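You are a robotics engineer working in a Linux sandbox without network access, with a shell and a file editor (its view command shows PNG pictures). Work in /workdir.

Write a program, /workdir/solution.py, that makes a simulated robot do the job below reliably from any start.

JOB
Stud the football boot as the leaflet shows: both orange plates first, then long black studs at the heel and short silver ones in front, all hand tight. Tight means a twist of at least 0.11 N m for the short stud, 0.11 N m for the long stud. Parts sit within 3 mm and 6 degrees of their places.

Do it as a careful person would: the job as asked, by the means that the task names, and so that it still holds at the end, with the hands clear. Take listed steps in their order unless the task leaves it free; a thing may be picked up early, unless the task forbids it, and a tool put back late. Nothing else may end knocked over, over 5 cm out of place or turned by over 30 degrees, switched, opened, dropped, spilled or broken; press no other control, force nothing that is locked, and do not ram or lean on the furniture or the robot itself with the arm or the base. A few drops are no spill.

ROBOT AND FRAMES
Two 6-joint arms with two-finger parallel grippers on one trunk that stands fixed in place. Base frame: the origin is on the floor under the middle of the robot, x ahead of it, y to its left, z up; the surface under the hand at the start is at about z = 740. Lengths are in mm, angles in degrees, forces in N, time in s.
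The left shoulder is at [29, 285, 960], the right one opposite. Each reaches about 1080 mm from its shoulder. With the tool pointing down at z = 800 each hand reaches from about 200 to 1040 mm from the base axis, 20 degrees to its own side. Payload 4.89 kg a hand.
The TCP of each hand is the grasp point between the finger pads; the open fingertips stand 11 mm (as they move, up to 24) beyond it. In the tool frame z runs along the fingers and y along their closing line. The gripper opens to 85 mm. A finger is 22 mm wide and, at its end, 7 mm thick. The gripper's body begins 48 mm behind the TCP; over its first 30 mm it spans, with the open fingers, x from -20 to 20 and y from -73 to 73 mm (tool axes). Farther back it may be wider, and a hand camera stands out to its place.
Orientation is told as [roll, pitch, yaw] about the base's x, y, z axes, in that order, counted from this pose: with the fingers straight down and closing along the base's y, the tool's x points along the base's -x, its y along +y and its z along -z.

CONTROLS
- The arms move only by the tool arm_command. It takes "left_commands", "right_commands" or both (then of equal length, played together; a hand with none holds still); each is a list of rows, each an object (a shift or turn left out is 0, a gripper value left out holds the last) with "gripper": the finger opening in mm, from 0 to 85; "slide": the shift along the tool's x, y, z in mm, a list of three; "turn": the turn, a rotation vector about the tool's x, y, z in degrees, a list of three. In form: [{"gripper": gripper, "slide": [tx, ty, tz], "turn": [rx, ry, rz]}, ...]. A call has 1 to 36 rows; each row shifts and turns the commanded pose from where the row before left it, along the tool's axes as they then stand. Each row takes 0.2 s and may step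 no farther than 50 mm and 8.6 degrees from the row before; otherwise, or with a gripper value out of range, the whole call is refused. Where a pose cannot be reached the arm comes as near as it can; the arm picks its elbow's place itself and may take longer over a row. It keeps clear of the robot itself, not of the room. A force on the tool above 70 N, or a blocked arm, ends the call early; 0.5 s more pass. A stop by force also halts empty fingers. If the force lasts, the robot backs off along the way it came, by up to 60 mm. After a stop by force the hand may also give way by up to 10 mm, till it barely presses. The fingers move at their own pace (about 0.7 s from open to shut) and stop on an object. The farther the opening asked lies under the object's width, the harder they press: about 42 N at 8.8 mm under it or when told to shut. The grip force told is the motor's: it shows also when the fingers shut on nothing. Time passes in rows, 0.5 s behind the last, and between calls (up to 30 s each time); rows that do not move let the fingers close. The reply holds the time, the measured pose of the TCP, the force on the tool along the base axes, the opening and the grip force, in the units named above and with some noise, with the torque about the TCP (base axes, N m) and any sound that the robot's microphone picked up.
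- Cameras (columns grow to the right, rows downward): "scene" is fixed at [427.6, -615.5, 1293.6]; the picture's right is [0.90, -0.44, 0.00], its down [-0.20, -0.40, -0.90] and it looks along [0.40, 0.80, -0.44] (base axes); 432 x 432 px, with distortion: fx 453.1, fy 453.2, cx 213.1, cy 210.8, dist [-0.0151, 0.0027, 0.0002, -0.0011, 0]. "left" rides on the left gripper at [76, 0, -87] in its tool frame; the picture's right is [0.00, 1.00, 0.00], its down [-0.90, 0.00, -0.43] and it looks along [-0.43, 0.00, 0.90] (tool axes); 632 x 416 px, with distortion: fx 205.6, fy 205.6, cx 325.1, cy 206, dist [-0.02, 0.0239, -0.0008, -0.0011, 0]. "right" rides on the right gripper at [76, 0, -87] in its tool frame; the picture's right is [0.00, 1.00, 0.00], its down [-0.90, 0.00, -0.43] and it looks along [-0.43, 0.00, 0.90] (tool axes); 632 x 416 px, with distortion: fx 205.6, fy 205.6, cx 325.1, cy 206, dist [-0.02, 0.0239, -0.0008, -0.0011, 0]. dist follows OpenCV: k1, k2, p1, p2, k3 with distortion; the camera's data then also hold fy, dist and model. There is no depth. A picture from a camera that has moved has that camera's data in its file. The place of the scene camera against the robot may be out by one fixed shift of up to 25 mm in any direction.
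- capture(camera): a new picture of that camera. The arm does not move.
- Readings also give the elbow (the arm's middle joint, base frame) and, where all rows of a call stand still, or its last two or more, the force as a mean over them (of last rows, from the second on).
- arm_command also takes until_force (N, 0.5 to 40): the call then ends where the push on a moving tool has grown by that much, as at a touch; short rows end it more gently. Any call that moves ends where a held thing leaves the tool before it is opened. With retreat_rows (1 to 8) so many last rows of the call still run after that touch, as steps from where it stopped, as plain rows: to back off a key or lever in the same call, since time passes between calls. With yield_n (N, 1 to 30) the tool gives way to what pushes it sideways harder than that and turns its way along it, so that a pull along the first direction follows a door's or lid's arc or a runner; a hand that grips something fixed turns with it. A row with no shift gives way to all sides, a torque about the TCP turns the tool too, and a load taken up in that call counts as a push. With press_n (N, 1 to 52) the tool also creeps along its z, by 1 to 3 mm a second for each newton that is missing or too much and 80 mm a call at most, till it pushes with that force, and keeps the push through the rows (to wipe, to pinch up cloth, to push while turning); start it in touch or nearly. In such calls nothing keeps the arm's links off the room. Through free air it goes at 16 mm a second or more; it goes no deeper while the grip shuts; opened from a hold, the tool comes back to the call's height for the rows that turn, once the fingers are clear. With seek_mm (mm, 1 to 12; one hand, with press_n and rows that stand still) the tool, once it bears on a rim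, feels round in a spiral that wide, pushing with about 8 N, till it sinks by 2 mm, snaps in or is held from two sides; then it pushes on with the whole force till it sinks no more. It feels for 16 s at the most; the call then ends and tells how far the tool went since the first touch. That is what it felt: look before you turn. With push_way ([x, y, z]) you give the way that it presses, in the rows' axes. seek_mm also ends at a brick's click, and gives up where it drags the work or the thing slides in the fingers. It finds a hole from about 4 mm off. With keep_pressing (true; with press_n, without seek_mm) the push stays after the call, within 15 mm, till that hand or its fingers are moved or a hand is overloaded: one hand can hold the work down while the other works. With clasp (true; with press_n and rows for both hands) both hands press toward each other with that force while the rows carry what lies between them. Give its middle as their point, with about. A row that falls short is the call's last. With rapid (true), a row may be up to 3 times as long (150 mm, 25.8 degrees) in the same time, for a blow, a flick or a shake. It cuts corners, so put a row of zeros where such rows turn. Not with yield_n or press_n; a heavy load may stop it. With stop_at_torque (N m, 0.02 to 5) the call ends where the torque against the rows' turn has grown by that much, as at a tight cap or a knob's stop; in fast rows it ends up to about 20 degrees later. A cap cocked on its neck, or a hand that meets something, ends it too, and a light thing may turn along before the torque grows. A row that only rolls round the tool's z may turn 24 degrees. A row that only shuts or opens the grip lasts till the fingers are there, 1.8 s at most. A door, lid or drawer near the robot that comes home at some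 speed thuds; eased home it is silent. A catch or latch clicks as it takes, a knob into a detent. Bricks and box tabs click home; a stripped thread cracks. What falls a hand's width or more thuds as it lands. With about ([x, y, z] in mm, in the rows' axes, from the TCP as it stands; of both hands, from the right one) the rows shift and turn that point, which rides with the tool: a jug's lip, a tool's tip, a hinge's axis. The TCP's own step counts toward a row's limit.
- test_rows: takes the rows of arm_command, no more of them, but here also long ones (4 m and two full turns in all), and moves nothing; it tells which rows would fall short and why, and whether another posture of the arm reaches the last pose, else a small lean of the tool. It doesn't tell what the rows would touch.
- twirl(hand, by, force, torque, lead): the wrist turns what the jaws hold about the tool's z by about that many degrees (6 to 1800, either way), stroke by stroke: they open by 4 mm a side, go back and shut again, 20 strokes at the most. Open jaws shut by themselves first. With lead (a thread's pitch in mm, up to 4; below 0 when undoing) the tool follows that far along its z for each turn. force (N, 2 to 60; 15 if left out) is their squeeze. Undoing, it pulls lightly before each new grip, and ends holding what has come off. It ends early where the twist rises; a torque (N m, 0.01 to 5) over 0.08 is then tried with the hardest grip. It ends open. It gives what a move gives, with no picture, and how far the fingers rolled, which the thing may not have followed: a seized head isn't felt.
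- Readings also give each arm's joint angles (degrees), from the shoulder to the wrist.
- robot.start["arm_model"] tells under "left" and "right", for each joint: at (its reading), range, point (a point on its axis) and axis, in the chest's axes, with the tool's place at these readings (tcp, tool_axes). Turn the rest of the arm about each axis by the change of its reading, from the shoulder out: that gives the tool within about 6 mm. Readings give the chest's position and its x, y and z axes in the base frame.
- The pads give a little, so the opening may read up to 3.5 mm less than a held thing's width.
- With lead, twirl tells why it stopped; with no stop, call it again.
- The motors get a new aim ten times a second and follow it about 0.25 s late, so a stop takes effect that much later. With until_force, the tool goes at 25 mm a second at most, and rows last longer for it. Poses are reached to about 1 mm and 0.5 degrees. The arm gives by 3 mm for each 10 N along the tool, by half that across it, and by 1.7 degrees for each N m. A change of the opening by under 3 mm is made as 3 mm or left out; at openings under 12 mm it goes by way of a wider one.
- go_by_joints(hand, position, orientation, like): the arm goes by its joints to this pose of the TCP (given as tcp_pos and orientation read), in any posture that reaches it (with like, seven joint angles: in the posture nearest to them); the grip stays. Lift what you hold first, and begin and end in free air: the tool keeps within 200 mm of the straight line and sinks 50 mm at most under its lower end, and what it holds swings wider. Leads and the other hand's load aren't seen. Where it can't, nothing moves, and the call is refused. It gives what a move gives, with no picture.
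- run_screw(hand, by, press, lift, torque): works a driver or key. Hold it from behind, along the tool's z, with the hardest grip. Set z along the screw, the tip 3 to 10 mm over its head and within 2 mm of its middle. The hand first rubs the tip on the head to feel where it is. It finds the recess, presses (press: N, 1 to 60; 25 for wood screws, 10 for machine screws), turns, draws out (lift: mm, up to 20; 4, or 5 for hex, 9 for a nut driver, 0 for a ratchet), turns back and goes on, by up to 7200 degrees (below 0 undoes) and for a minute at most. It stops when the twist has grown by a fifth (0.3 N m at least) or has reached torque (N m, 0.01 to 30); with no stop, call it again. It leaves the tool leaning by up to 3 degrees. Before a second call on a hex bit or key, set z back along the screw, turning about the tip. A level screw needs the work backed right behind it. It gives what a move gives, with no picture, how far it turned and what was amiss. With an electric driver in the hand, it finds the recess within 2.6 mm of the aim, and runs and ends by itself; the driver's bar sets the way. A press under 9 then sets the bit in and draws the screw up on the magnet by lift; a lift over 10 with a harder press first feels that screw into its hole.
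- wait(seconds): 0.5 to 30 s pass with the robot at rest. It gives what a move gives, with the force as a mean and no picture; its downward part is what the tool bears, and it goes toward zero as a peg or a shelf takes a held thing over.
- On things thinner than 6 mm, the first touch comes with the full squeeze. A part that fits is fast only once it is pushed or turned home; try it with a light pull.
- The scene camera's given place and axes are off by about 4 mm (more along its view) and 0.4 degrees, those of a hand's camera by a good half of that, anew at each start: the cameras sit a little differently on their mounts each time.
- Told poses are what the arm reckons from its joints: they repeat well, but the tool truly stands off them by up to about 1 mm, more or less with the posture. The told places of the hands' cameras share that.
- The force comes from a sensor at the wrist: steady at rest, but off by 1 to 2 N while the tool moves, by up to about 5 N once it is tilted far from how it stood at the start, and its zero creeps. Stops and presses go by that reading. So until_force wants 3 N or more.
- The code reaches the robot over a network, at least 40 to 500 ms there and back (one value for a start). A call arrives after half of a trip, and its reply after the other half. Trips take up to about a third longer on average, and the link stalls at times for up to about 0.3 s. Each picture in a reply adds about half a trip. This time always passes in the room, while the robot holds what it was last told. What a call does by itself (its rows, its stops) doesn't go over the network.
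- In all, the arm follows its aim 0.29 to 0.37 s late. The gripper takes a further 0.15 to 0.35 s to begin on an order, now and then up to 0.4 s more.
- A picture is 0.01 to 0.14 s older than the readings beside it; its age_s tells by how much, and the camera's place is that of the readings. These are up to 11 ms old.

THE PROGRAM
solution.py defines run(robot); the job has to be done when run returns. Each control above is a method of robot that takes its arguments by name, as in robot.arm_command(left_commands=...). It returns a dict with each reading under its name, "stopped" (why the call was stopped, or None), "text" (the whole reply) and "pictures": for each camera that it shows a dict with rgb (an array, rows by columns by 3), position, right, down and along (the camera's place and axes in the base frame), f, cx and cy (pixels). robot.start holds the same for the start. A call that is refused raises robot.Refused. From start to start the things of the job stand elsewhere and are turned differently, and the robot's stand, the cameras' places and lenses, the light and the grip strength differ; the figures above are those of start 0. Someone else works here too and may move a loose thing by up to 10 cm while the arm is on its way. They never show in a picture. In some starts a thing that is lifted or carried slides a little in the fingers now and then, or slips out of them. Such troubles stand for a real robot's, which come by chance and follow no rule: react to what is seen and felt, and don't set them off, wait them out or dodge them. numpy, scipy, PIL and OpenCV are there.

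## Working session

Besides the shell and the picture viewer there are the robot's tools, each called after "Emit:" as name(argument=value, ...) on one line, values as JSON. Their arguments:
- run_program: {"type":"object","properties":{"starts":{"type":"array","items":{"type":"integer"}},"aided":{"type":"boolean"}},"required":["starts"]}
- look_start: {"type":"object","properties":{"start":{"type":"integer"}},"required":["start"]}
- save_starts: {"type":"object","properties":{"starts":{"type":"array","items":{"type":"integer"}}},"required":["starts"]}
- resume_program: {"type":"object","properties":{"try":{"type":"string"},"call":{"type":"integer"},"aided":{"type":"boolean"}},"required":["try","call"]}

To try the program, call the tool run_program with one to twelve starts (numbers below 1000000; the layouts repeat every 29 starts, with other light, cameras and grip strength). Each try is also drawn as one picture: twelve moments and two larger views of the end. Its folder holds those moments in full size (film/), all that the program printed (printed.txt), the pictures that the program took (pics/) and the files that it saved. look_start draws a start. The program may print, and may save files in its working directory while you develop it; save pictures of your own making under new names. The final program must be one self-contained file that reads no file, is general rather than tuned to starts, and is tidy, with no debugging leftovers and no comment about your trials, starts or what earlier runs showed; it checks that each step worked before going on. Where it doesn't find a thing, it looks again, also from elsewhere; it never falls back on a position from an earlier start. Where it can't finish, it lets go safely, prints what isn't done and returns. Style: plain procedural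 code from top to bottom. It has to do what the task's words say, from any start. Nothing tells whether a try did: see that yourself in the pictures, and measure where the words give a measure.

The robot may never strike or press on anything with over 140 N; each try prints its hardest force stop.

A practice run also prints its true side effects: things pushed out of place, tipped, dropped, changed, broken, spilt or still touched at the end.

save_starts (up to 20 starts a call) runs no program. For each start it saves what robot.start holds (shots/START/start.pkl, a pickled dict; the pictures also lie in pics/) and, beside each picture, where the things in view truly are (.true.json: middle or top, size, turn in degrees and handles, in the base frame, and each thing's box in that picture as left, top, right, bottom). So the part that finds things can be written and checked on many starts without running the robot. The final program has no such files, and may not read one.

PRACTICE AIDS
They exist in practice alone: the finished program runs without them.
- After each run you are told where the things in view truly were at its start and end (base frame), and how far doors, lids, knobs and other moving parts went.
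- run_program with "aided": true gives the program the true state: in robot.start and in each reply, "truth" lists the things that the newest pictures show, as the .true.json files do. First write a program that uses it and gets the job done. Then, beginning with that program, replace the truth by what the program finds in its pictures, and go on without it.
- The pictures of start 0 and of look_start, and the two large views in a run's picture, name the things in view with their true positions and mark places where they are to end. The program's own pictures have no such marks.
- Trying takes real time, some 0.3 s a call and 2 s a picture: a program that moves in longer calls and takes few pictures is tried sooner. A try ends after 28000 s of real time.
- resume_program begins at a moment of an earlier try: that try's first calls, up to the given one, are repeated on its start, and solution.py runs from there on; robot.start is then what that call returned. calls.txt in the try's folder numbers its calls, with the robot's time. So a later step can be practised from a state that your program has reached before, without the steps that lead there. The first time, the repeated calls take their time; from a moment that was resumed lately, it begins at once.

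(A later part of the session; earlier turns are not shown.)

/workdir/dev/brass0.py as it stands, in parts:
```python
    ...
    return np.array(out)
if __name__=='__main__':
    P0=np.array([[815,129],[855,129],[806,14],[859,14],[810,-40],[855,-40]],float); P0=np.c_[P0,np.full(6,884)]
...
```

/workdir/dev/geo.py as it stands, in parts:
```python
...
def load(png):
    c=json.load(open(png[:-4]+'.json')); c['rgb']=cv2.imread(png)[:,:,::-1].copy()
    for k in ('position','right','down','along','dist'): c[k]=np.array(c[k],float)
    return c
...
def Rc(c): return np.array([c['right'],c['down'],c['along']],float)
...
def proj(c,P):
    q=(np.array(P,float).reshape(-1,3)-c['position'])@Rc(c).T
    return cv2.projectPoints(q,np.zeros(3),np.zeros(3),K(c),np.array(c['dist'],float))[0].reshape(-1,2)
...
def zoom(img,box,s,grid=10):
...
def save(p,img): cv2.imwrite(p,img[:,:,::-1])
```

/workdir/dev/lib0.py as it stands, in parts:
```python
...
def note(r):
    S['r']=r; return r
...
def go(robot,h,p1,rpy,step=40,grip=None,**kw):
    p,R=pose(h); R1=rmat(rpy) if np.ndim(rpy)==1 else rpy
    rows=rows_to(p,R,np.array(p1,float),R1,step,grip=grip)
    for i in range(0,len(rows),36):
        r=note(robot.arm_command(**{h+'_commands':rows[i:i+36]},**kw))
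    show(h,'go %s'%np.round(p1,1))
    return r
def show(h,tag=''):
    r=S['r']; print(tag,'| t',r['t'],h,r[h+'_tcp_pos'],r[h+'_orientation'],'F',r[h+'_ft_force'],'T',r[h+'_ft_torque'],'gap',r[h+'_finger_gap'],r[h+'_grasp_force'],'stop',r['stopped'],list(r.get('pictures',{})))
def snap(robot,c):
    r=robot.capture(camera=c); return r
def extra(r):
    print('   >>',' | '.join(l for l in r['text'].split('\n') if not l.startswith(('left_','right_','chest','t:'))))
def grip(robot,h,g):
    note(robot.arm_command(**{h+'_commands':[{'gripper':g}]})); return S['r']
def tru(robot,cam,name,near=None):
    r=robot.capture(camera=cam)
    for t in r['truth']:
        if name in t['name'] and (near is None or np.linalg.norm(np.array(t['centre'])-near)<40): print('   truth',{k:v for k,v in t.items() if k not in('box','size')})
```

```bash
cd /workdir; cat runs/$(ls runs | tail -1)/printed.txt | cut -c1-420 | head -24
```

```text
go [ 533  350 1136] | t 1.8 left [533.0, 350.2, 1135.8] [-0.2, -0.2, -0.1] F [0.0, -1.1, -0.2] T [0.15, -0.02, 0.0] gap 85.1 0.1 stop None []
go [ 727 -159  830] | t 4.5 right [726.7, -158.3, 830.7] [0.0, 0.1, 0.0] F [-0.1, -1.0, 0.8] T [0.13, -0.01, 0.0] gap 30.4 0.0 stop None []
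go [ 727 -159  796] | t 6.3 right [727.6, -159.5, 795.6] [0.0, 0.0, -0.1] F [0.0, 0.0, 1.1] T [-0.01, 0.02, 0.0] gap 30.4 0.1 stop None []
  shut | t 8.2 right [727.5, -159.4, 798.8] [0.0, 0.0, -0.1] F [-0.5, -0.3, 1.0] T [0.04, -0.04, 0.0] gap 0.0 31.4 stop stopped in row 1 (right hand): the held thing left the tool; the commanded pose is now the measured one []
go [ 727 -159  794] | t 11.1 right [726.4, -158.9, 793.7] [0.0, 0.0, -0.1] F [-0.8, -0.9, 0.8] T [0.14, -0.11, 0.01] gap 30.1 0.1 stop None []
  shut | t 12.9 right [726.2, -158.8, 798.9] [0.0, 0.0, -0.1] F [-0.8, -0.2, 2.4] T [0.0, -0.04, 0.0] gap 0.0 32.0 stop stopped in row 1 (right hand): the held thing left the tool; the commanded pose is now the measured one []
go [ 727 -159  792] | t 15.5 right [727.2, -159.2, 792.0] [0.0, 0.0, -0.1] F [0.0, -1.0, -0.5] T [0.13, 0.01, 0.0] gap 30.1 0.2 stop None []
  shut | t 17.5 right [727.6, -159.3, 798.7] [0.0, -0.1, 0.0] F [-3.5, -1.6, 15.5] T [0.06, 0.07, 0.0] gap 0.0 31.9 stop None []
go [ 727 -159  790] | t 20.6 right [726.7, -158.5, 783.4] [0.0, 0.0, -0.1] F [-1.0, -0.7, 1.7] T [0.1, -0.05, 0.02] gap 30.1 0.1 stop None []
  shut | t 22.5 right [726.9, -158.4, 784.3] [0.0, 0.0, 0.0] F [0.5, 0.2, 1.9] T [0.03, 0.01, 0.01] gap 18.4 41.5 stop None []
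go [ 727 -159  788] | t 25.2 right [727.6, -159.0, 788.0] [0.0, 0.0, 0.0] F [-0.7, -0.1, 0.2] T [0.02, -0.11, 0.0] gap 30.1 0.1 stop None []
  shut | t 26.9 right [727.5, -159.0, 788.2] [0.0, 0.0, 0.0] F [-0.1, -0.7, 0.2] T [0.1, -0.01, 0.0] gap 17.3 41.8 stop None []
go [ 727 -159  786] | t 29.6 right [727.1, -159.9, 786.3] [0.0, 0.0, -0.1] F [-0.3, -0.8, 0.3] T [0.12, -0.03, 0.0] gap 30.1 0.1 stop None []
  shut | t 31.4 right [727.1, -159.8, 786.4] [0.0, 0.0, 0.0] F [-0.2, -0.5, 0.4] T [0.05, -0.03, 0.0] gap 18.0 42.1 stop None []
go [ 727 -159  770] | t 36.0 right [727.0, -159.9, 784.0] [0.0, 0.0, 0.0] F [0.2, 0.0, 0.7] T [0.02, 0.03, 0.01] gap 23.6 0.0 stop stopped in row 4 (right hand): the force on the tool changed by as much as was asked; the commanded pose now lies on the row's line, as far along as the tool got []
go [ 727 -159  787] | t 37.1 right [726.7, -158.6, 786.8] [0.0, 0.0, 0.0] F [-0.3, -0.4, 0.0] T [0.06, -0.03, 0.0] gap 23.6 0.1 stop None []
  shut | t 38.7 right [726.7, -158.6, 786.8] [0.0, 0.0, 0.0] F [-0.1, -0.1, -0.1] T [0.02, -0.01, 0.0] gap 17.6 42.3 stop None []
go [ 727 -159  960] | t 40.8 right [726.3, -158.3, 960.2] [0.0, 0.0, 0.0] F [-0.3, 0.0, -0.2] T [0.0, -0.02, 0.0] gap 17.6 42.3 stop None []
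go [810.7 -39.2 960. ] | t 42.8 right [810.1, -39.8, 960.7] [0.0, 0.0, 0.0] F [-0.4, -0.3, 0.6] T [0.05, -0.06, 0.0] gap 17.6 41.9 stop None []
go [810.7 -39.2 930. ] | t 44.5 right [811.5, -39.4, 929.5] [0.0, 0.0, 0.0] F [-0.7, 0.0, 0.8] T [0.0, -0.09, 0.01] gap 17.6 42.0 stop None []
go [810.7 -39.2 900. ] | t 46.6 right [811.2, -40.8, 925.6] [0.0, 0.1, -0.1] F [-2.5, -3.1, 0.8] T [0.01, 0.0, -0.01] gap 17.6 41.4 stop stopped in row 4 (right hand): the force on the tool changed by as much as was asked; the commanded pose now lies on the row's line, as far along as the tool got []
   >> right joints allow a turn about the tool's z of: [150.0, -190.0] | stopped in row 4 (right hand): the force on the tool changed by as much as was asked; the commanded pose now lies on the row's line, as far along as the tool got
   truth {'name': 'short stud', 'centre': [811.0, -41.0, 904.0], 'yaw': -95.0, 'tilt': 0, 'foot_top_z': [894.0, 913.0]}
twirl | t 75.8 right [810.6, -40.9, 924.9] [-0.1, -0.4, 0.2] F [-0.5, 0.1, 1.1] T [-0.02, -0.06, 0.0] gap 25.9 0.0 stop None []
```

```bash
cd /workdir; cat > dev/e1.py <<'E'
def run(robot):
    note(robot.start); h='right'; show(h,'start')
    note(robot.arm_command(right_commands=[{'slide':[0,0,4]},{},{}])); show(h,'down')
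    for g in (17,15,12,0):
        grip(robot,h,g); show(h,'grip %d'%g)
    for i in range(14):
        r=note(robot.arm_command(right_commands=[{'turn':[0,0,2 if i<6 else 6]},{},{},{}])); show(h,'turn'); 
        if 'sound' in r['text'] or 'crack' in r['text']: extra(r)
        if i%3==2: tru(robot,h,'stud',[810,-39,900])
    tru(robot,h,'stud',[810,-39,900])
    for i in range(8):
        r=note(robot.arm_command(right_commands=[{'turn':[0,0,-3]},{},{},{}])); show(h,'back'); 
    tru(robot,h,'stud',[810,-39,900])
E
cat dev/lib0.py dev/e1.py > solution.py; tail -3 runs/007_start0/calls.txt
```

```text
40 181.8 s capture
41 194.4 s twirl
42 194.7 s capture
```

Emit:
resume_program(try="007_start0", call=41, aided=true)

```text
start 0: the program ran to its end; ended at 242 s after 33 calls; force stops 0; side effects: fb stud1 is still touched; picture: runs/008_start0/film.png
truly, at the start (base frame, mm): forefoot plate middle [739.0, 244.0, 768.0], turned -87.0 degrees; heel plate middle [842.0, 251.0, 762.0], turned -87.0 degrees; short stud middle [746.0, -61.0, 765.0], turned -101.0 degrees; short stud middle [727.0, -159.0, 765.0], turned -101.0 degrees; short stud middle [897.0, -141.0, 750.0], turned 120.0 degrees; short stud middle [789.0, -120.0, 765.0], turned -101.0 degrees; long stud middle [736.0, -110.0, 768.0], turned -101.0 degrees; long stud middle [779.0, -169.0, 768.0], turned -101.0 degrees; stud holder middle [763.0, -115.0, 750.0], turned -101.0 degrees
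truly, at the end (base frame, mm): forefoot plate middle [739.0, 244.0, 768.0], turned -87.0 degrees; heel plate middle [842.0, 251.0, 762.0], turned -87.0 degrees; short stud middle [746.0, -61.0, 765.0], turned -101.0 degrees; short stud middle [811.0, -41.0, 900.0], turned -163.0 degrees; short stud middle [897.0, -141.0, 750.0], turned 120.0 degrees; short stud middle [789.0, -120.0, 765.0], turned -101.0 degrees; long stud middle [736.0, -110.0, 768.0], turned -101.0 degrees; long stud middle [780.0, -169.0, 768.0], turned -101.0 degrees; stud holder middle [763.0, -115.0, 750.0], turned -101.0 degrees; boot leaflet middle [1116.0, 35.0, 873.0], turned -90.0 degrees; plate rest middle [784.0, 248.0, 750.0], turned -87.0 degrees
.1] F [1.2, 0.2, 2.9] T [0.0, 0.05, 0.18] gap 17.6 41.7 stop None []
turn | t 216.6 right [810.9, -40.1, 922.6] [1.1, -0.7, -131.1] F [1.0, 0.5, 3.6] T [-0.09, 0.12, 0.19] gap 17.6 42.0 stop None []
turn | t 218.4 right [810.6, -40.0, 922.7] [1.3, -0.5, -137.3] F [1.2, 0.1, 4.2] T [0.03, 0.12, 0.13] gap 17.6 41.5 stop None []
   truth {'name': 'short stud', 'centre': [811.0, -41.0, 900.0], 'yaw': 175.0, 'tilt': 0, 'foot_top_z': [891.0, 910.0]}
turn | t 220.6 right [810.6, -40.1, 922.9] [1.3, -0.5, -143.1] F [0.1, -0.2, 4.8] T [-0.04, 0.08, 0.21] gap 17.3 41.7 stop None []
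turn | t 222.3 right [810.7, -40.1, 923.1] [1.2, -0.3, -149.1] F [-0.1, 0.1, 5.7] T [-0.04, 0.01, 0.19] gap 17.6 41.6 stop None []
turn | t 224.1 right [810.7, -40.2, 923.3] [1.6, 0.1, -155.1] F [-0.5, -0.1, 5.2] T [-0.05, -0.04, 0.15] gap 17.3 42.0 stop None []
   truth {'name': 'short stud', 'centre': [811.0, -41.0, 900.0], 'yaw': 175.0, 'tilt': 0, 'foot_top_z': [891.0, 910.0]}
turn | t 225.7 right [810.9, -40.5, 923.4] [0.8, 0.4, -157.2] F [0.7, 5.2, 4.7] T [0.09, 0.02, 0.19] gap 17.3 41.4 stop None []
turn | t 226.8 right [810.9, -40.5, 923.4] [0.8, 0.4, -157.3] F [0.3, 5.7, 4.6] T [0.07, -0.04, 0.15] gap 17.3 42.0 stop None []
   truth {'name': 'short stud', 'centre': [811.0, -41.0, 900.0], 'yaw': 175.0, 'tilt': 0, 'foot_top_z': [891.0, 910.0]}
back | t 229.1 right [810.9, -40.5, 923.4] [0.8, 0.3, -155.1] F [-1.3, 7.0, 5.1] T [0.1, 0.07, -0.13] gap 17.3 42.0 stop None []
back | t 230.8 right [811.0, -40.5, 923.4] [0.6, 0.1, -152.0] F [-1.1, 7.2, 4.0] T [0.08, 0.09, -0.15] gap 17.3 42.0 stop None []
back | t 232.8 right [810.9, -40.6, 923.5] [0.6, 0.3, -148.8] F [-1.4, 6.2, 4.8] T [0.2, 0.07, -0.13] gap 17.3 41.8 stop None []
back | t 234.5 right [810.9, -40.5, 923.5] [0.6, 0.1, -146.0] F [-2.2, 6.7, 5.5] T [0.17, -0.05, -0.11] gap 17.3 42.2 stop None []
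back | t 236.2 right [811.0, -40.5, 923.5] [0.5, -0.1, -143.0] F [-1.5, 7.5, 5.9] T [0.04, 0.06, -0.09] gap 17.3 42.0 stop None []
back | t 238.0 right [810.9, -40.5, 923.5] [0.6, 0.1, -139.6] F [-2.0, 7.2, 5.0] T [0.08, -0.02, -0.09] gap 17.3 41.4 stop None []
back | t 239.8 right [810.8, -40.4, 923.6] [0.7, 0.2, -136.7] F [-0.6, 6.0, 5.7] T [0.15, 0.18, -0.01] gap 17.3 41.9 stop None []
back | t 241.6 right [810.9, -40.4, 923.6] [0.5, 0.0, -133.8] F [-1.9, 6.0, 5.5] T [0.24, 0.0, -0.05] gap 17.3 41.8 stop None []
   truth {'name': 'short stud', 'centre': [811.0, -41.0, 900.0], 'yaw': -163.0, 'tilt': 0, 'foot_top_z': [891.0, 910.0]}
```

```bash
cd /workdir; cat runs/$(ls runs | tail -1)/printed.txt | cut -c1-200 | head -22
```

```text
start | t 194.4 right [810.5, -40.2, 925.7] [0.9, -1.0, -107.2] F [0.3, -0.3, 1.3] T [0.06, 0.04, 0.0] gap 25.2 0.1 stop the twist at the wrist rose to the torque asked for []
down | t 195.9 right [810.4, -40.2, 921.5] [0.9, -1.0, -107.2] F [-0.1, 0.6, 1.2] T [-0.07, -0.01, 0.02] gap 25.2 0.1 stop None []
grip 17 | t 197.3 right [810.4, -40.2, 921.6] [0.9, -1.0, -107.2] F [0.1, 0.5, 1.4] T [-0.09, 0.01, 0.02] gap 18.0 1.5 stop None []
grip 15 | t 198.6 right [810.4, -40.2, 921.6] [0.9, -1.0, -107.2] F [-0.1, 0.5, 1.5] T [-0.08, -0.01, 0.02] gap 18.0 17.6 stop None []
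grip 12 | t 200.4 right [810.4, -40.2, 921.6] [0.9, -1.0, -107.2] F [0.0, 0.2, 1.3] T [-0.07, 0.0, 0.02] gap 18.0 20.6 stop None []
grip 0 | t 201.7 right [810.4, -40.2, 921.6] [0.9, -1.0, -107.1] F [-0.2, 0.2, 1.1] T [-0.06, -0.03, 0.02] gap 18.0 41.7 stop None []
turn | t 203.4 right [810.4, -40.2, 921.6] [0.9, -1.0, -109.0] F [0.5, 0.3, 0.4] T [-0.05, 0.06, 0.16] gap 18.0 42.1 stop None []
turn | t 205.2 right [810.4, -40.2, 921.7] [0.9, -1.0, -111.0] F [0.5, -0.5, 0.9] T [0.08, 0.05, 0.22] gap 18.0 41.7 stop None []
turn | t 206.9 right [810.5, -40.2, 921.8] [0.9, -1.0, -112.9] F [0.1, 0.2, 0.8] T [-0.02, -0.01, 0.18] gap 17.6 42.1 stop None []
   truth {'name': 'short stud', 'centre': [811.0, -41.0, 900.0], 'yaw': 175.0, 'tilt': 0, 'foot_top_z': [891.0, 910.0]}
turn | t 209.2 right [810.5, -40.1, 921.9] [0.9, -1.0, -114.9] F [-0.1, 0.0, 0.5] T [0.0, -0.04, 0.18] gap 17.6 41.8 stop None []
turn | t 210.9 right [810.5, -40.1, 922.0] [0.9, -0.9, -117.1] F [-0.7, 0.1, 1.2] T [0.01, -0.13, 0.1] gap 17.6 42.1 stop None []
turn | t 212.7 right [810.8, -40.2, 922.1] [0.9, -1.0, -119.0] F [-0.1, -0.2, 1.3] T [0.04, -0.02, 0.13] gap 17.6 42.1 stop None []
   truth {'name': 'short stud', 'centre': [811.0, -41.0, 900.0], 'yaw': 175.0, 'tilt': 0, 'foot_top_z': [891.0, 910.0]}
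turn | t 214.9 right [810.8, -40.1, 922.4] [1.1, -0.8, -125.1] F [1.2, 0.2, 2.9] T [0.0, 0.05, 0.18] gap 17.6 41.7 stop None []
turn | t 216.6 right [810.9, -40.1, 922.6] [1.1, -0.7, -131.1] F [1.0, 0.5, 3.6] T [-0.09, 0.12, 0.19] gap 17.6 42.0 stop None []
turn | t 218.4 right [810.6, -40.0, 922.7] [1.3, -0.5, -137.3] F [1.2, 0.1, 4.2] T [0.03, 0.12, 0.13] gap 17.6 41.5 stop None []
   truth {'name': 'short stud', 'centre': [811.0, -41.0, 900.0], 'yaw': 175.0, 'tilt': 0, 'foot_top_z': [891.0, 910.0]}
turn | t 220.6 right [810.6, -40.1, 922.9] [1.3, -0.5, -143.1] F [0.1, -0.2, 4.8] T [-0.04, 0.08, 0.21] gap 17.3 41.7 stop None []
turn | t 222.3 right [810.7, -40.1, 923.1] [1.2, -0.3, -149.1] F [-0.1, 0.1, 5.7] T [-0.04, 0.01, 0.19] gap 17.6 41.6 stop None []
turn | t 224.1 right [810.7, -40.2, 923.3] [1.6, 0.1, -155.1] F [-0.5, -0.1, 5.2] T [-0.05, -0.04, 0.15] gap 17.3 42.0 stop None []
   truth {'name': 'short stud', 'centre': [811.0, -41.0, 900.0], 'yaw': 175.0, 'tilt': 0, 'foot_top_z': [891.0, 910.0]}
```

```bash
cd /workdir; cat > dev/a.py <<'E'
from geo import *
from scipy.spatial.transform import Rotation as Rot
np.set_printoptions(precision=1,suppress=True,linewidth=170)
def fix(c,d):
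    R=Rc(c); c['position']=c['position']+np.array(d[:3])@R; R=Rot.from_rotvec(d[3:],degrees=True).as_matrix()@R
    c['right'],c['down'],c['along']=R; return c
def plane_view(c,o,a,b,ra,rb,s):
    A,B=np.meshgrid(np.arange(ra[0],ra[1],1/s),np.arange(rb[1],rb[0],-1/s))
    P=np.array(o)+A[...,None]*np.array(a)+B[...,None]*np.array(b)
    uv=proj(c,P).reshape(*A.shape,2).astype(np.float32)
    im=cv2.remap(c['rgb'],uv[...,0],uv[...,1],cv2.INTER_CUBIC)
    ov=im.copy()
    for x in range(int(np.ceil(ra[0]/20))*20,ra[1],20):
        X=int((x-ra[0])*s); cv2.line(ov,(X,0),(X,9999),(255,0,0),1); cv2.putText(im,str(x),(X+1,10),0,.33,(255,255,0),1); cv2.putText(ov,str(x),(X+1,10),0,.33,(255,255,0),1)
    for y in range(int(np.ceil(rb[0]/20))*20,rb[1],20):
        Y=int((rb[1]-y)*s); cv2.line(ov,(0,Y),(9999,Y),(255,0,0),1); cv2.putText(im,str(y),(1,Y-1),0,.33,(255,255,0),1); cv2.putText(ov,str(y),(1,Y-1),0,.33,(255,255,0),1)
    return cv2.addWeighted(im,.7,ov,.3,0)
if __name__=='__main__':
    c=fix(load('runs/005_start0/pics/003_right.png'),[1.13,-.17,-4.13,.13,0,-.08])
    t=np.radians(-91.2);U=np.array([np.cos(t),np.sin(t),0]);V=np.array([-U[1],U[0],0])
    a=plane_view(c,[834,-11,890],U,V,(-200,140),(-70,70),2)
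    s=pickle.load(open('shots/31/start.pkl' if 0 else 'shots/2/start.pkl','rb'))['pictures']['scene']
    b=plane_view(s,[874,89,0],[0,-1,0],[0,0,1],(-200,140),(720,920),2)
    c2=load('runs/004_start0/pics/033_left.png'); c3=fix(load('runs/005_start0/pics/035_right.png'),[1.13,-.17,-4.13,.13,0,-.08])
    d=plane_view(c3,[834,-11,748],U,V,(-200,140),(-70,70),2)
    s=pickle.load(open('shots/4/start.pkl','rb'))['pictures']['scene']
    e=plane_view(s,[834,-10,0],[0,-1,0],[0,0,1],(-200,140),(720,920),2)
    c4=load('runs/004_start0/pics/025_left.png')
    d=plane_view(c4,[834,-11,748],U,V,(-200,140),(-70,70),2)
    save('v/a.png',np.hstack([np.vstack([a,b]),np.vstack([d,e])]))
E
python3 dev/a.py; cp dev/a.py dev/pv.py
cat > dev/e1.py <<'E'
def run(robot):
    note(robot.start)
    go(robot,'right',[560,-120,1000],[0,0,0],grip=30)
    go(robot,'left',[560,250,1100],[0,0,0])
    go(robot,'left',[560,90,1120],[0,-90,-90]); snap(robot,'left')
    go(robot,'right',[560,-120,1000],[0,0,-90]); snap(robot,'left')
    go(robot,'right',[560,-120,1000],[0,0,-90],grip=56); snap(robot,'left')
    go(robot,'right',[560,-120,1000],[0,0,90],grip=30); snap(robot,'left')
E
cat dev/lib0.py dev/e1.py > solution.py
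```

```text
(no output)
```

View /workdir/v/a.png

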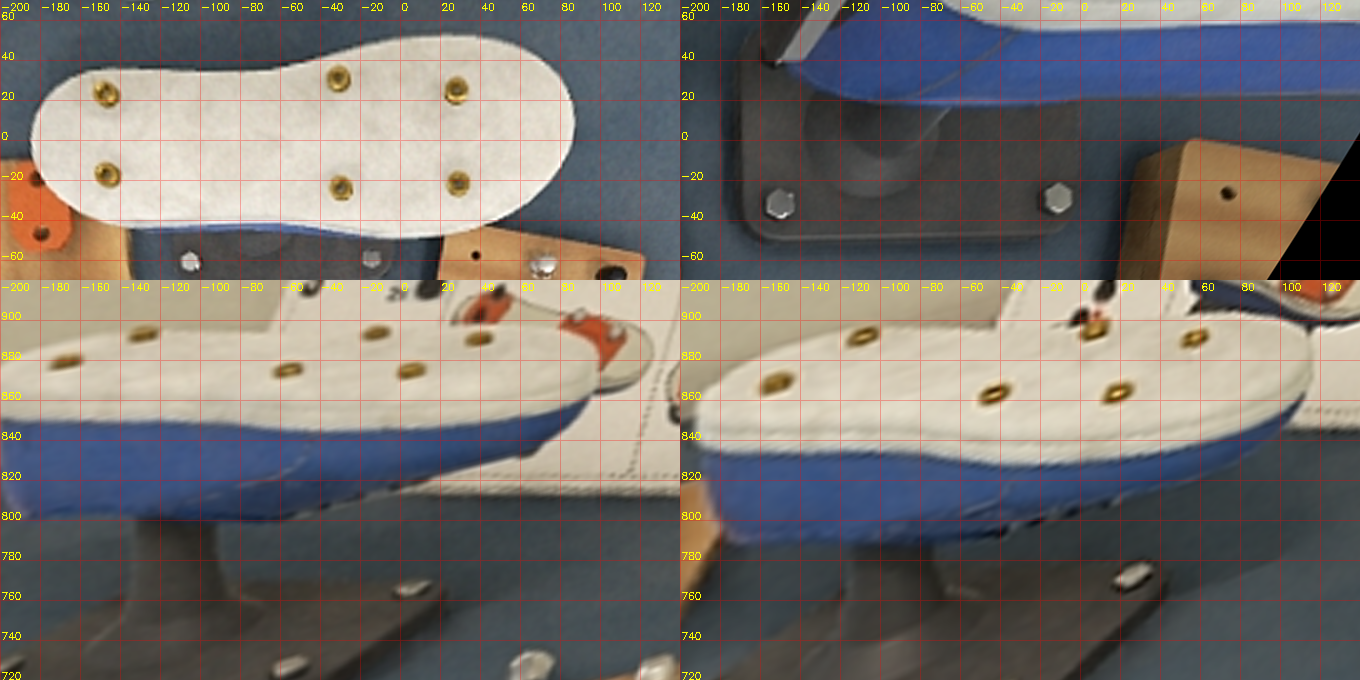

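Emit:
run_program(starts=[11])

```text
start 11: the program ran to its end; ended at 20 s after 10 calls; force stops 0; side effects: none; picture: runs/009_start11/film.png
truly, at the start (base frame, mm): forefoot plate middle [718.0, 148.0, 768.0], turned -84.0 degrees; heel plate middle [820.0, 160.0, 762.0], turned -84.0 degrees; short stud middle [789.0, -228.0, 765.0], turned -87.0 degrees; short stud middle [794.0, -328.0, 765.0], turned -87.0 degrees; short stud middle [843.0, -226.0, 765.0], turned -87.0 degrees; short stud middle [845.0, -276.0, 765.0], turned -87.0 degrees; long stud middle [791.0, -278.0, 768.0], turned -87.0 degrees; long stud middle [880.0, -309.0, 751.0], turned -33.0 degrees; plate rest middle [763.0, 154.0, 750.0], turned -84.0 degrees; stud holder middle [818.0, -277.0, 750.0], turned -87.0 degrees
truly, at the end (base frame, mm): forefoot plate middle [718.0, 148.0, 768.0], turned -84.0 degrees; heel plate middle [820.0, 160.0, 762.0], turned -84.0 degrees; short stud middle [789.0, -228.0, 765.0], turned -87.0 degrees; short stud middle [794.0, -328.0, 765.0], turned -87.0 degrees; short stud middle [843.0, -226.0, 765.0], turned -87.0 degrees; short stud middle [845.0, -276.0, 765.0], turned -87.0 degrees; long stud middle [791.0, -278.0, 768.0], turned -87.0 degrees; long stud middle [880.0, -309.0, 751.0], turned -33.0 degrees; stud holder middle [818.0, -277.0, 750.0], turned -87.0 degrees; plate rest middle [763.0, 154.0, 750.0], turned -84.0 degrees
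go [ 560 -120 1000] | t 2.3 right [559.7, -120.0, 999.9] [-0.1, 0.0, 0.0] F [-0.2, 0.0, 0.4] T [0.01, -0.04, 0.0] gap 30.5 0.1 stop None []
go [ 560  250 1100] | t 3.7 left [560.1, 250.1, 1100.5] [-0.2, 0.0, 0.0] F [-0.1, 0.1, 0.3] T [-0.01, 0.0, -0.02] gap 85.2 0.0 stop None []
go [ 560   90 1120] | t 7.9 left [560.2, 98.8, 1117.9] [-41.6, -84.7, -44.7] F [-3.0, 4.1, -2.7] T [-0.4, -0.05, 0.27] gap 85.2 0.0 stop None []
go [ 560 -120 1000] | t 12.1 right [559.8, -120.4, 999.9] [-0.1, -0.1, -90.2] F [0.3, -0.1, -0.3] T [0.01, 0.03, 0.0] gap 30.5 0.0 stop None []
go [ 560 -120 1000] | t 14.8 right [560.3, -119.8, 1000.0] [-0.1, -0.1, -90.0] F [0.5, -0.1, 0.3] T [0.02, 0.05, -0.01] gap 56.5 0.1 stop None []
go [ 560 -120 1000] | t 18.6 right [560.5, -121.6, 999.9] [-0.3, 0.2, -157.9] F [0.3, -0.3, 0.5] T [0.04, 0.04, 0.01] gap 30.5 0.0 stop None []
```

```bash
cd /workdir; cat > dev/a.py <<'E'
from pv import *
import glob
fs=sorted(glob.glob('runs/009_start11/pics/*_left.png'))[1:]
o=[560,-120,1000]
ims=[plane_view(load(f),o,[-1,0,0],[0,0,1],(-120,130),(-40,300),1.6) for f in fs[:3]]
save('v/a.png',np.hstack(ims))
E
python3 dev/a.py
```

```text
(no output)
```

View /workdir/v/a.png

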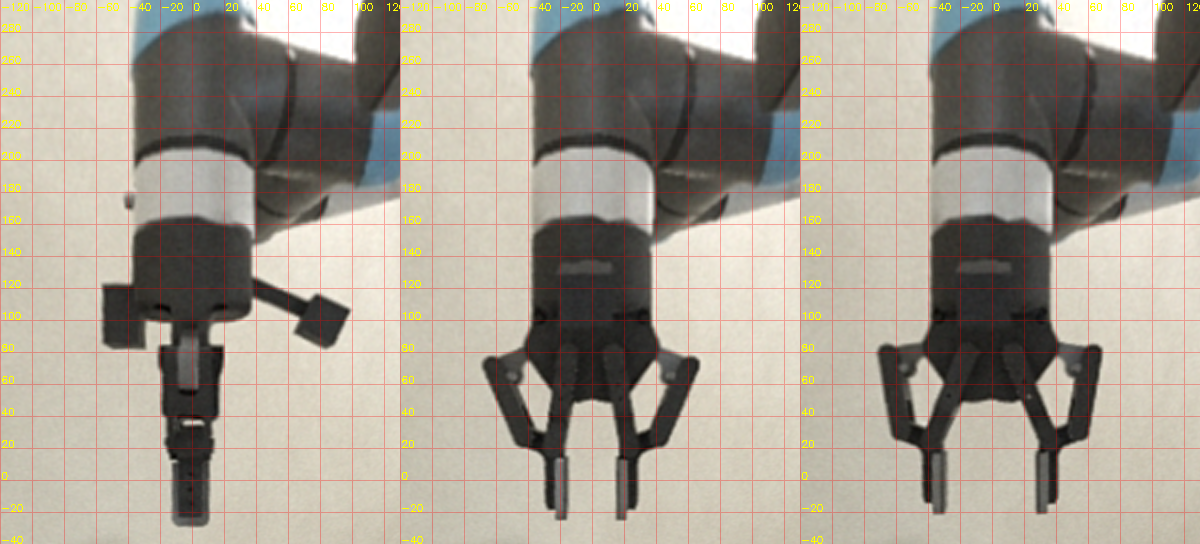

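```bash
cd /workdir; cat > dev/a.py <<'E'
from geo import *
ims=[]
for i,h in [(0,'right'),(1,'left'),(3,'right'),(6,'left'),(13,'right'),(21,'left'),(22,'right'),(17,'left')]:
    c=pickle.load(open(f'shots/{i}/start.pkl','rb'))['pictures'][h]
    im=(255*(c['rgb']/255.)**.6).astype(np.uint8)
    ims.append(zoom(im,(375,225,455,330),4,0))
save('v/a.png',np.vstack([np.hstack(ims[:4]),np.hstack(ims[4:])]))
from scipy.spatial.transform import Rotation as Rot
for i in range(6):
  s=pickle.load(open(f'shots/{i}/start.pkl','rb'))
  for h in ('left','right'):
    c=s['pictures'][h]; R=Rot.from_euler('xyz',s[h+'_orientation'],degrees=True).as_matrix()@np.diag([-1,1,-1.])
    print(i,h,((c['position']-s[h+'_tcp_pos'])@R).round(1),(c['along']@R).round(3),(c['right']@R).round(3),c['f'],c['fy'],c['cx'],c['cy'],c['dist'],s[h+'_finger_gap'],c['rgb'].shape)
E
python3 dev/a.py
```

```text
0 left [ 74.2  -1.  -87.9] [-0.431 -0.001  0.903] [0.    1.    0.001] 205.6 205.6 325.1 206.0 [-0.02    0.0239 -0.0008 -0.0011  0.    ] 85.1 (416, 632, 3)
0 right [ 75.9   1.9 -87.4] [-0.43  -0.001  0.903] [0.    1.    0.001] 205.6 205.6 325.1 206.0 [-0.02    0.0239 -0.0008 -0.0011  0.    ] 85.1 (416, 632, 3)
1 left [ 75.5  -1.4 -88.1] [-0.431 -0.001  0.902] [-0.002  1.    -0.   ] 205.6 205.6 325.1 206.0 [-0.02    0.0239 -0.0008 -0.0011  0.    ] 85.1 (416, 632, 3)
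1 right [ 74.1   1.1 -87.6] [-0.431 -0.     0.902] [-0.002  1.    -0.   ] 205.6 205.6 325.1 206.0 [-0.02    0.0239 -0.0008 -0.0011  0.    ] 85.1 (416, 632, 3)
2 left [ 74.9   0.4 -87.4] [-0.432  0.001  0.902] [ 0.001  1.    -0.001] 205.6 205.6 325.1 206.0 [-0.02    0.0239 -0.0008 -0.0011  0.    ] 85.3 (416, 632, 3)
2 right [ 76.7   0.3 -87.2] [-0.431  0.002  0.902] [ 0.001  1.    -0.001] 205.6 205.6 325.1 206.0 [-0.02    0.0239 -0.0008 -0.0011  0.    ] 85.3 (416, 632, 3)
3 left [ 76.7   0.3 -87.6] [-0.43   0.001  0.903] [ 0.001  1.    -0.001] 205.6 205.6 325.1 206.0 [-0.02    0.0239 -0.0008 -0.0011  0.    ] 85.1 (416, 632, 3)
3 right [ 75.3  -0.9 -86.9] [-0.43   0.002  0.903] [ 0.001  1.    -0.002] 205.6 205.6 325.1 206.0 [-0.02    0.0239 -0.0008 -0.0011  0.    ] 85.1 (416, 632, 3)
4 left [ 75.2   0.9 -87.4] [-0.43   0.001  0.903] [ 0.     1.    -0.001] 205.6 205.6 325.1 206.0 [-0.02    0.0239 -0.0008 -0.0011  0.    ] 85.3 (416, 632, 3)
4 right [ 76.9   0.1 -87. ] [-0.431 -0.     0.902] [0. 1. 0.] 205.6 205.6 325.1 206.0 [-0.02    0.0239 -0.0008 -0.0011  0.    ] 85.3 (416, 632, 3)
5 left [ 74.7   0.3 -87.5] [-0.429  0.001  0.903] [ 0.     1.    -0.001] 205.6 205.6 325.1 206.0 [-0.02    0.0239 -0.0008 -0.0011  0.    ] 85.2 (416, 632, 3)
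5 right [ 76.9   1.2 -87.2] [-0.43   0.001  0.903] [-0.001  1.    -0.002] 205.6 205.6 325.1 206.0 [-0.02    0.0239 -0.0008 -0.0011  0.    ] 85.2 (416, 632, 3)
```

View /workdir/v/a.png

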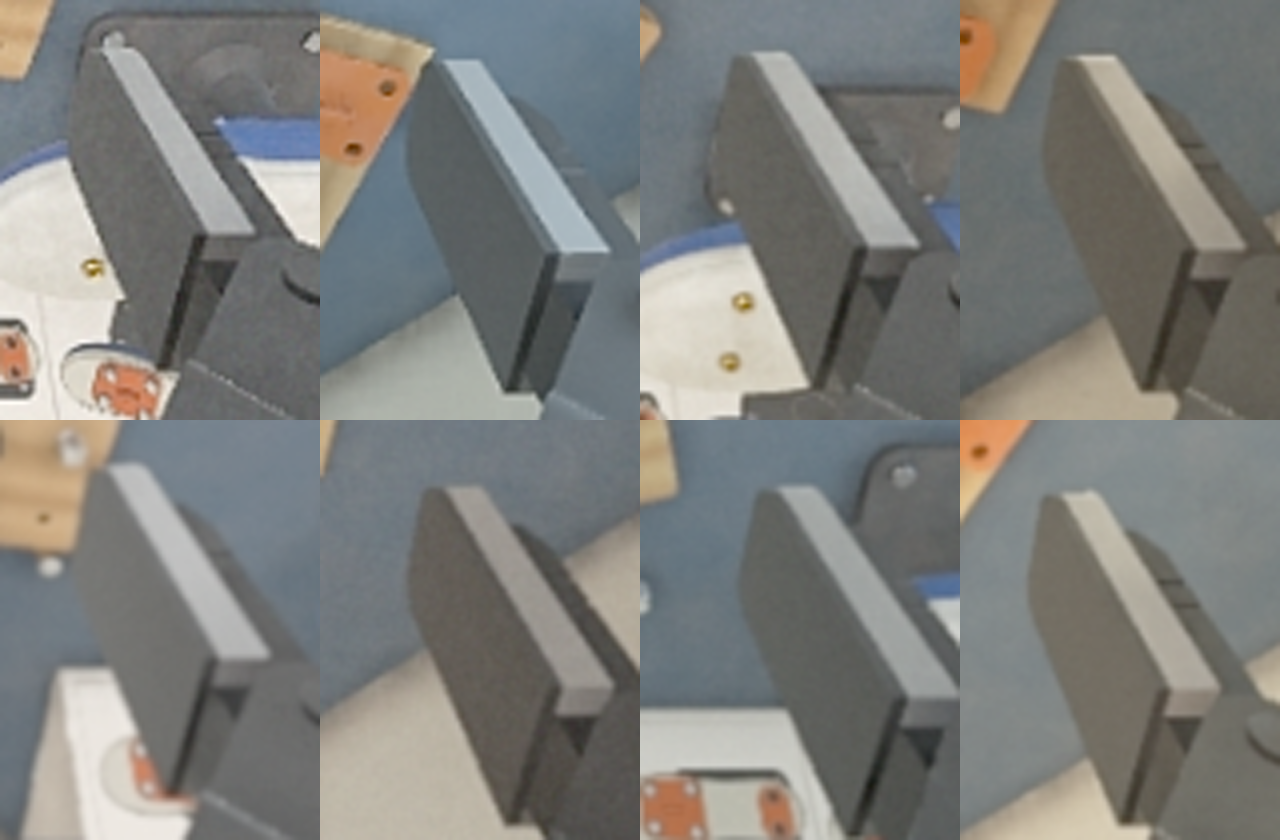

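```bash
cd /workdir; cat > dev/a.py <<'E'
from geo import *
from scipy.spatial.transform import Rotation as Rot
from scipy.ndimage import map_coordinates
import itertools
np.set_printoptions(precision=2,suppress=True,linewidth=170)
def project(c,P):
    q=(P-c['position'])@Rc(c).T
    x,y=q[...,0]/q[...,2],q[...,1]/q[...,2]; k1,k2,p1,p2,k3=c['dist']; r=x*x+y*y; f=1+r*(k1+r*(k2+r*k3))
    return np.stack([c['f']*(x*f+2*p1*x*y+p2*(r+2*x*x))+c['cx'],c['fy']*(y*f+p1*(r+2*y*y)+2*p2*x*y)+c['cy']],-1)
def samp(img,uv): return map_coordinates(img,[uv[...,1],uv[...,0]],order=1,mode='nearest')
def climb(score,x,step,first=2,rounds=6):
    x=np.array(x,float);step=np.array(step,float);n=first
    for _ in range(rounds):
        X=x+np.array(list(itertools.product(range(-n,n+1),repeat=len(x))))*step
        s=score(X);x=X[s.argmax()];step=step/2;n=2
    return x,s.max()
def strip(G,gap):
    yi,yo,z0,z1=G; yi+=gap/2; yo+=gap/2; e=.6; A=[];B=[]
    for s in (1,-1):
        for z in np.linspace(z0+3,z1-4,10):
            A+=[(11,s*(yi+e),z),(11,s*(yo-e),z)];B+=[(11,s*(yi-e),z),(11,s*(yo+e),z)]
        for y in np.linspace(yi+1,yo-1,6):
            A+=[(11,s*y,z0+e)];B+=[(11,s*y,z0-e)]
        for y in np.linspace(yi+1,yo-1,3):
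            A+=[(11,s*y,z1-1)];B+=[(11,s*y,z1+1)]
    return np.array(A),np.array(B)
data=[]
for i in range(29):
  s=pickle.load(open(f'shots/{i}/start.pkl','rb'))
  for h in ('left','right'):
    c=s['pictures'][h]; R=Rot.from_euler('xyz',s[h+'_orientation'],degrees=True).as_matrix()@np.diag([-1,1,-1.])
    g=np.sqrt(cv2.GaussianBlur(c['rgb'].astype(np.float32).mean(2),(0,0),.6))
    data.append((c,R,np.array(s[h+'_tcp_pos']),g,s[h+'_finger_gap']))
def sc(d,G,X):
    c,R,p,g,gap=d; A,B=strip(G,85.)
    return (samp(g,project(c,p+(A-X[:,None])@R.T))-samp(g,project(c,p+(B-X[:,None])@R.T))).clip(-1,1.5).mean(1)
G=np.array([1.5,7,-26.5,8.])
for it in range(3):
    F=[climb(lambda X:sc(d,G,X),[0,0,0],[.8,.8,.8],8) for d in data]
    O=np.array([f[0] for f in F]); print('mean',O.mean(0),'sd',O.std(0),'score',np.min([f[1] for f in F]),np.mean([f[1] for f in F]))
    O0=O.copy()
    for k in (0,2,3):
        cand=np.arange(-1.5,1.51,.1); v=[]
        for t in cand:
            H=G.copy();H[k]+=t; v.append(np.mean([sc(d,H,o[None])[0] for d,o in zip(data,O0)]))
        G[k]+=cand[np.argmax(v)]
    cand=np.arange(-1.5,1.51,.1); v=[np.mean([sc(d,G+[0,t,0,0],o[None])[0] for d,o in zip(data,O0)]) for t in cand]; G[1]+=cand[np.argmax(v)]
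    print(G)
print(O[:12]); Rcam=np.array([[0,1,0],[-.903,0,-.43],[-.43,0,.903]])
print('in cam axes',O[1]@Rcam.T,'sd',(O@Rcam.T).std(0), 'mean',(O@Rcam.T).mean(0))
T=np.array([(d[0]['position']-d[2])@d[1] for d in data]); print('told',T.mean(0),T.std(0),'true',(T+O).mean(0),(T+O).std(0))
E
python3 dev/a.py; cp dev/a.py dev/padcal.py
```

```text
mean [-0.35 -0.03  0.57] sd [2.12 1.85 2.51] score 1.1808053 1.4291308
[  1.7   6.9 -26.5   8. ]
mean [-0.39 -0.03  0.62] sd [2.13 1.88 2.53] score 1.1826625 1.432518
[  1.7   6.9 -26.5   8. ]
mean [-0.39 -0.03  0.62] sd [2.13 1.88 2.53] score 1.1826625 1.432518
[  1.7   6.9 -26.5   8. ]
[[ 3.38  0.98 -3.48]
 [ 1.93 -0.4  -3.4 ]
 [ 1.25  0.93  1.38]
 [ 2.48 -0.25  1.6 ]
 [-1.48  2.15  3.15]
 [-0.48  1.73 -3.  ]
 [-2.78 -3.48  3.77]
 [-0.15  1.85  0.35]
 [ 1.68 -2.95 -1.93]
 [-1.45 -0.88 -1.  ]
 [-0.43 -1.65  2.28]
 [-0.73 -0.3   1.7 ]]
in cam axes [-0.4  -0.28 -3.9 ] sd [1.88 1.63 2.87] mean [-0.03  0.09  0.73]
told [ 75.7    0.06 -87.6 ] [0.99 1.01 0.31] true [ 75.3    0.02 -86.98] [1.87 1.41 2.46]
```

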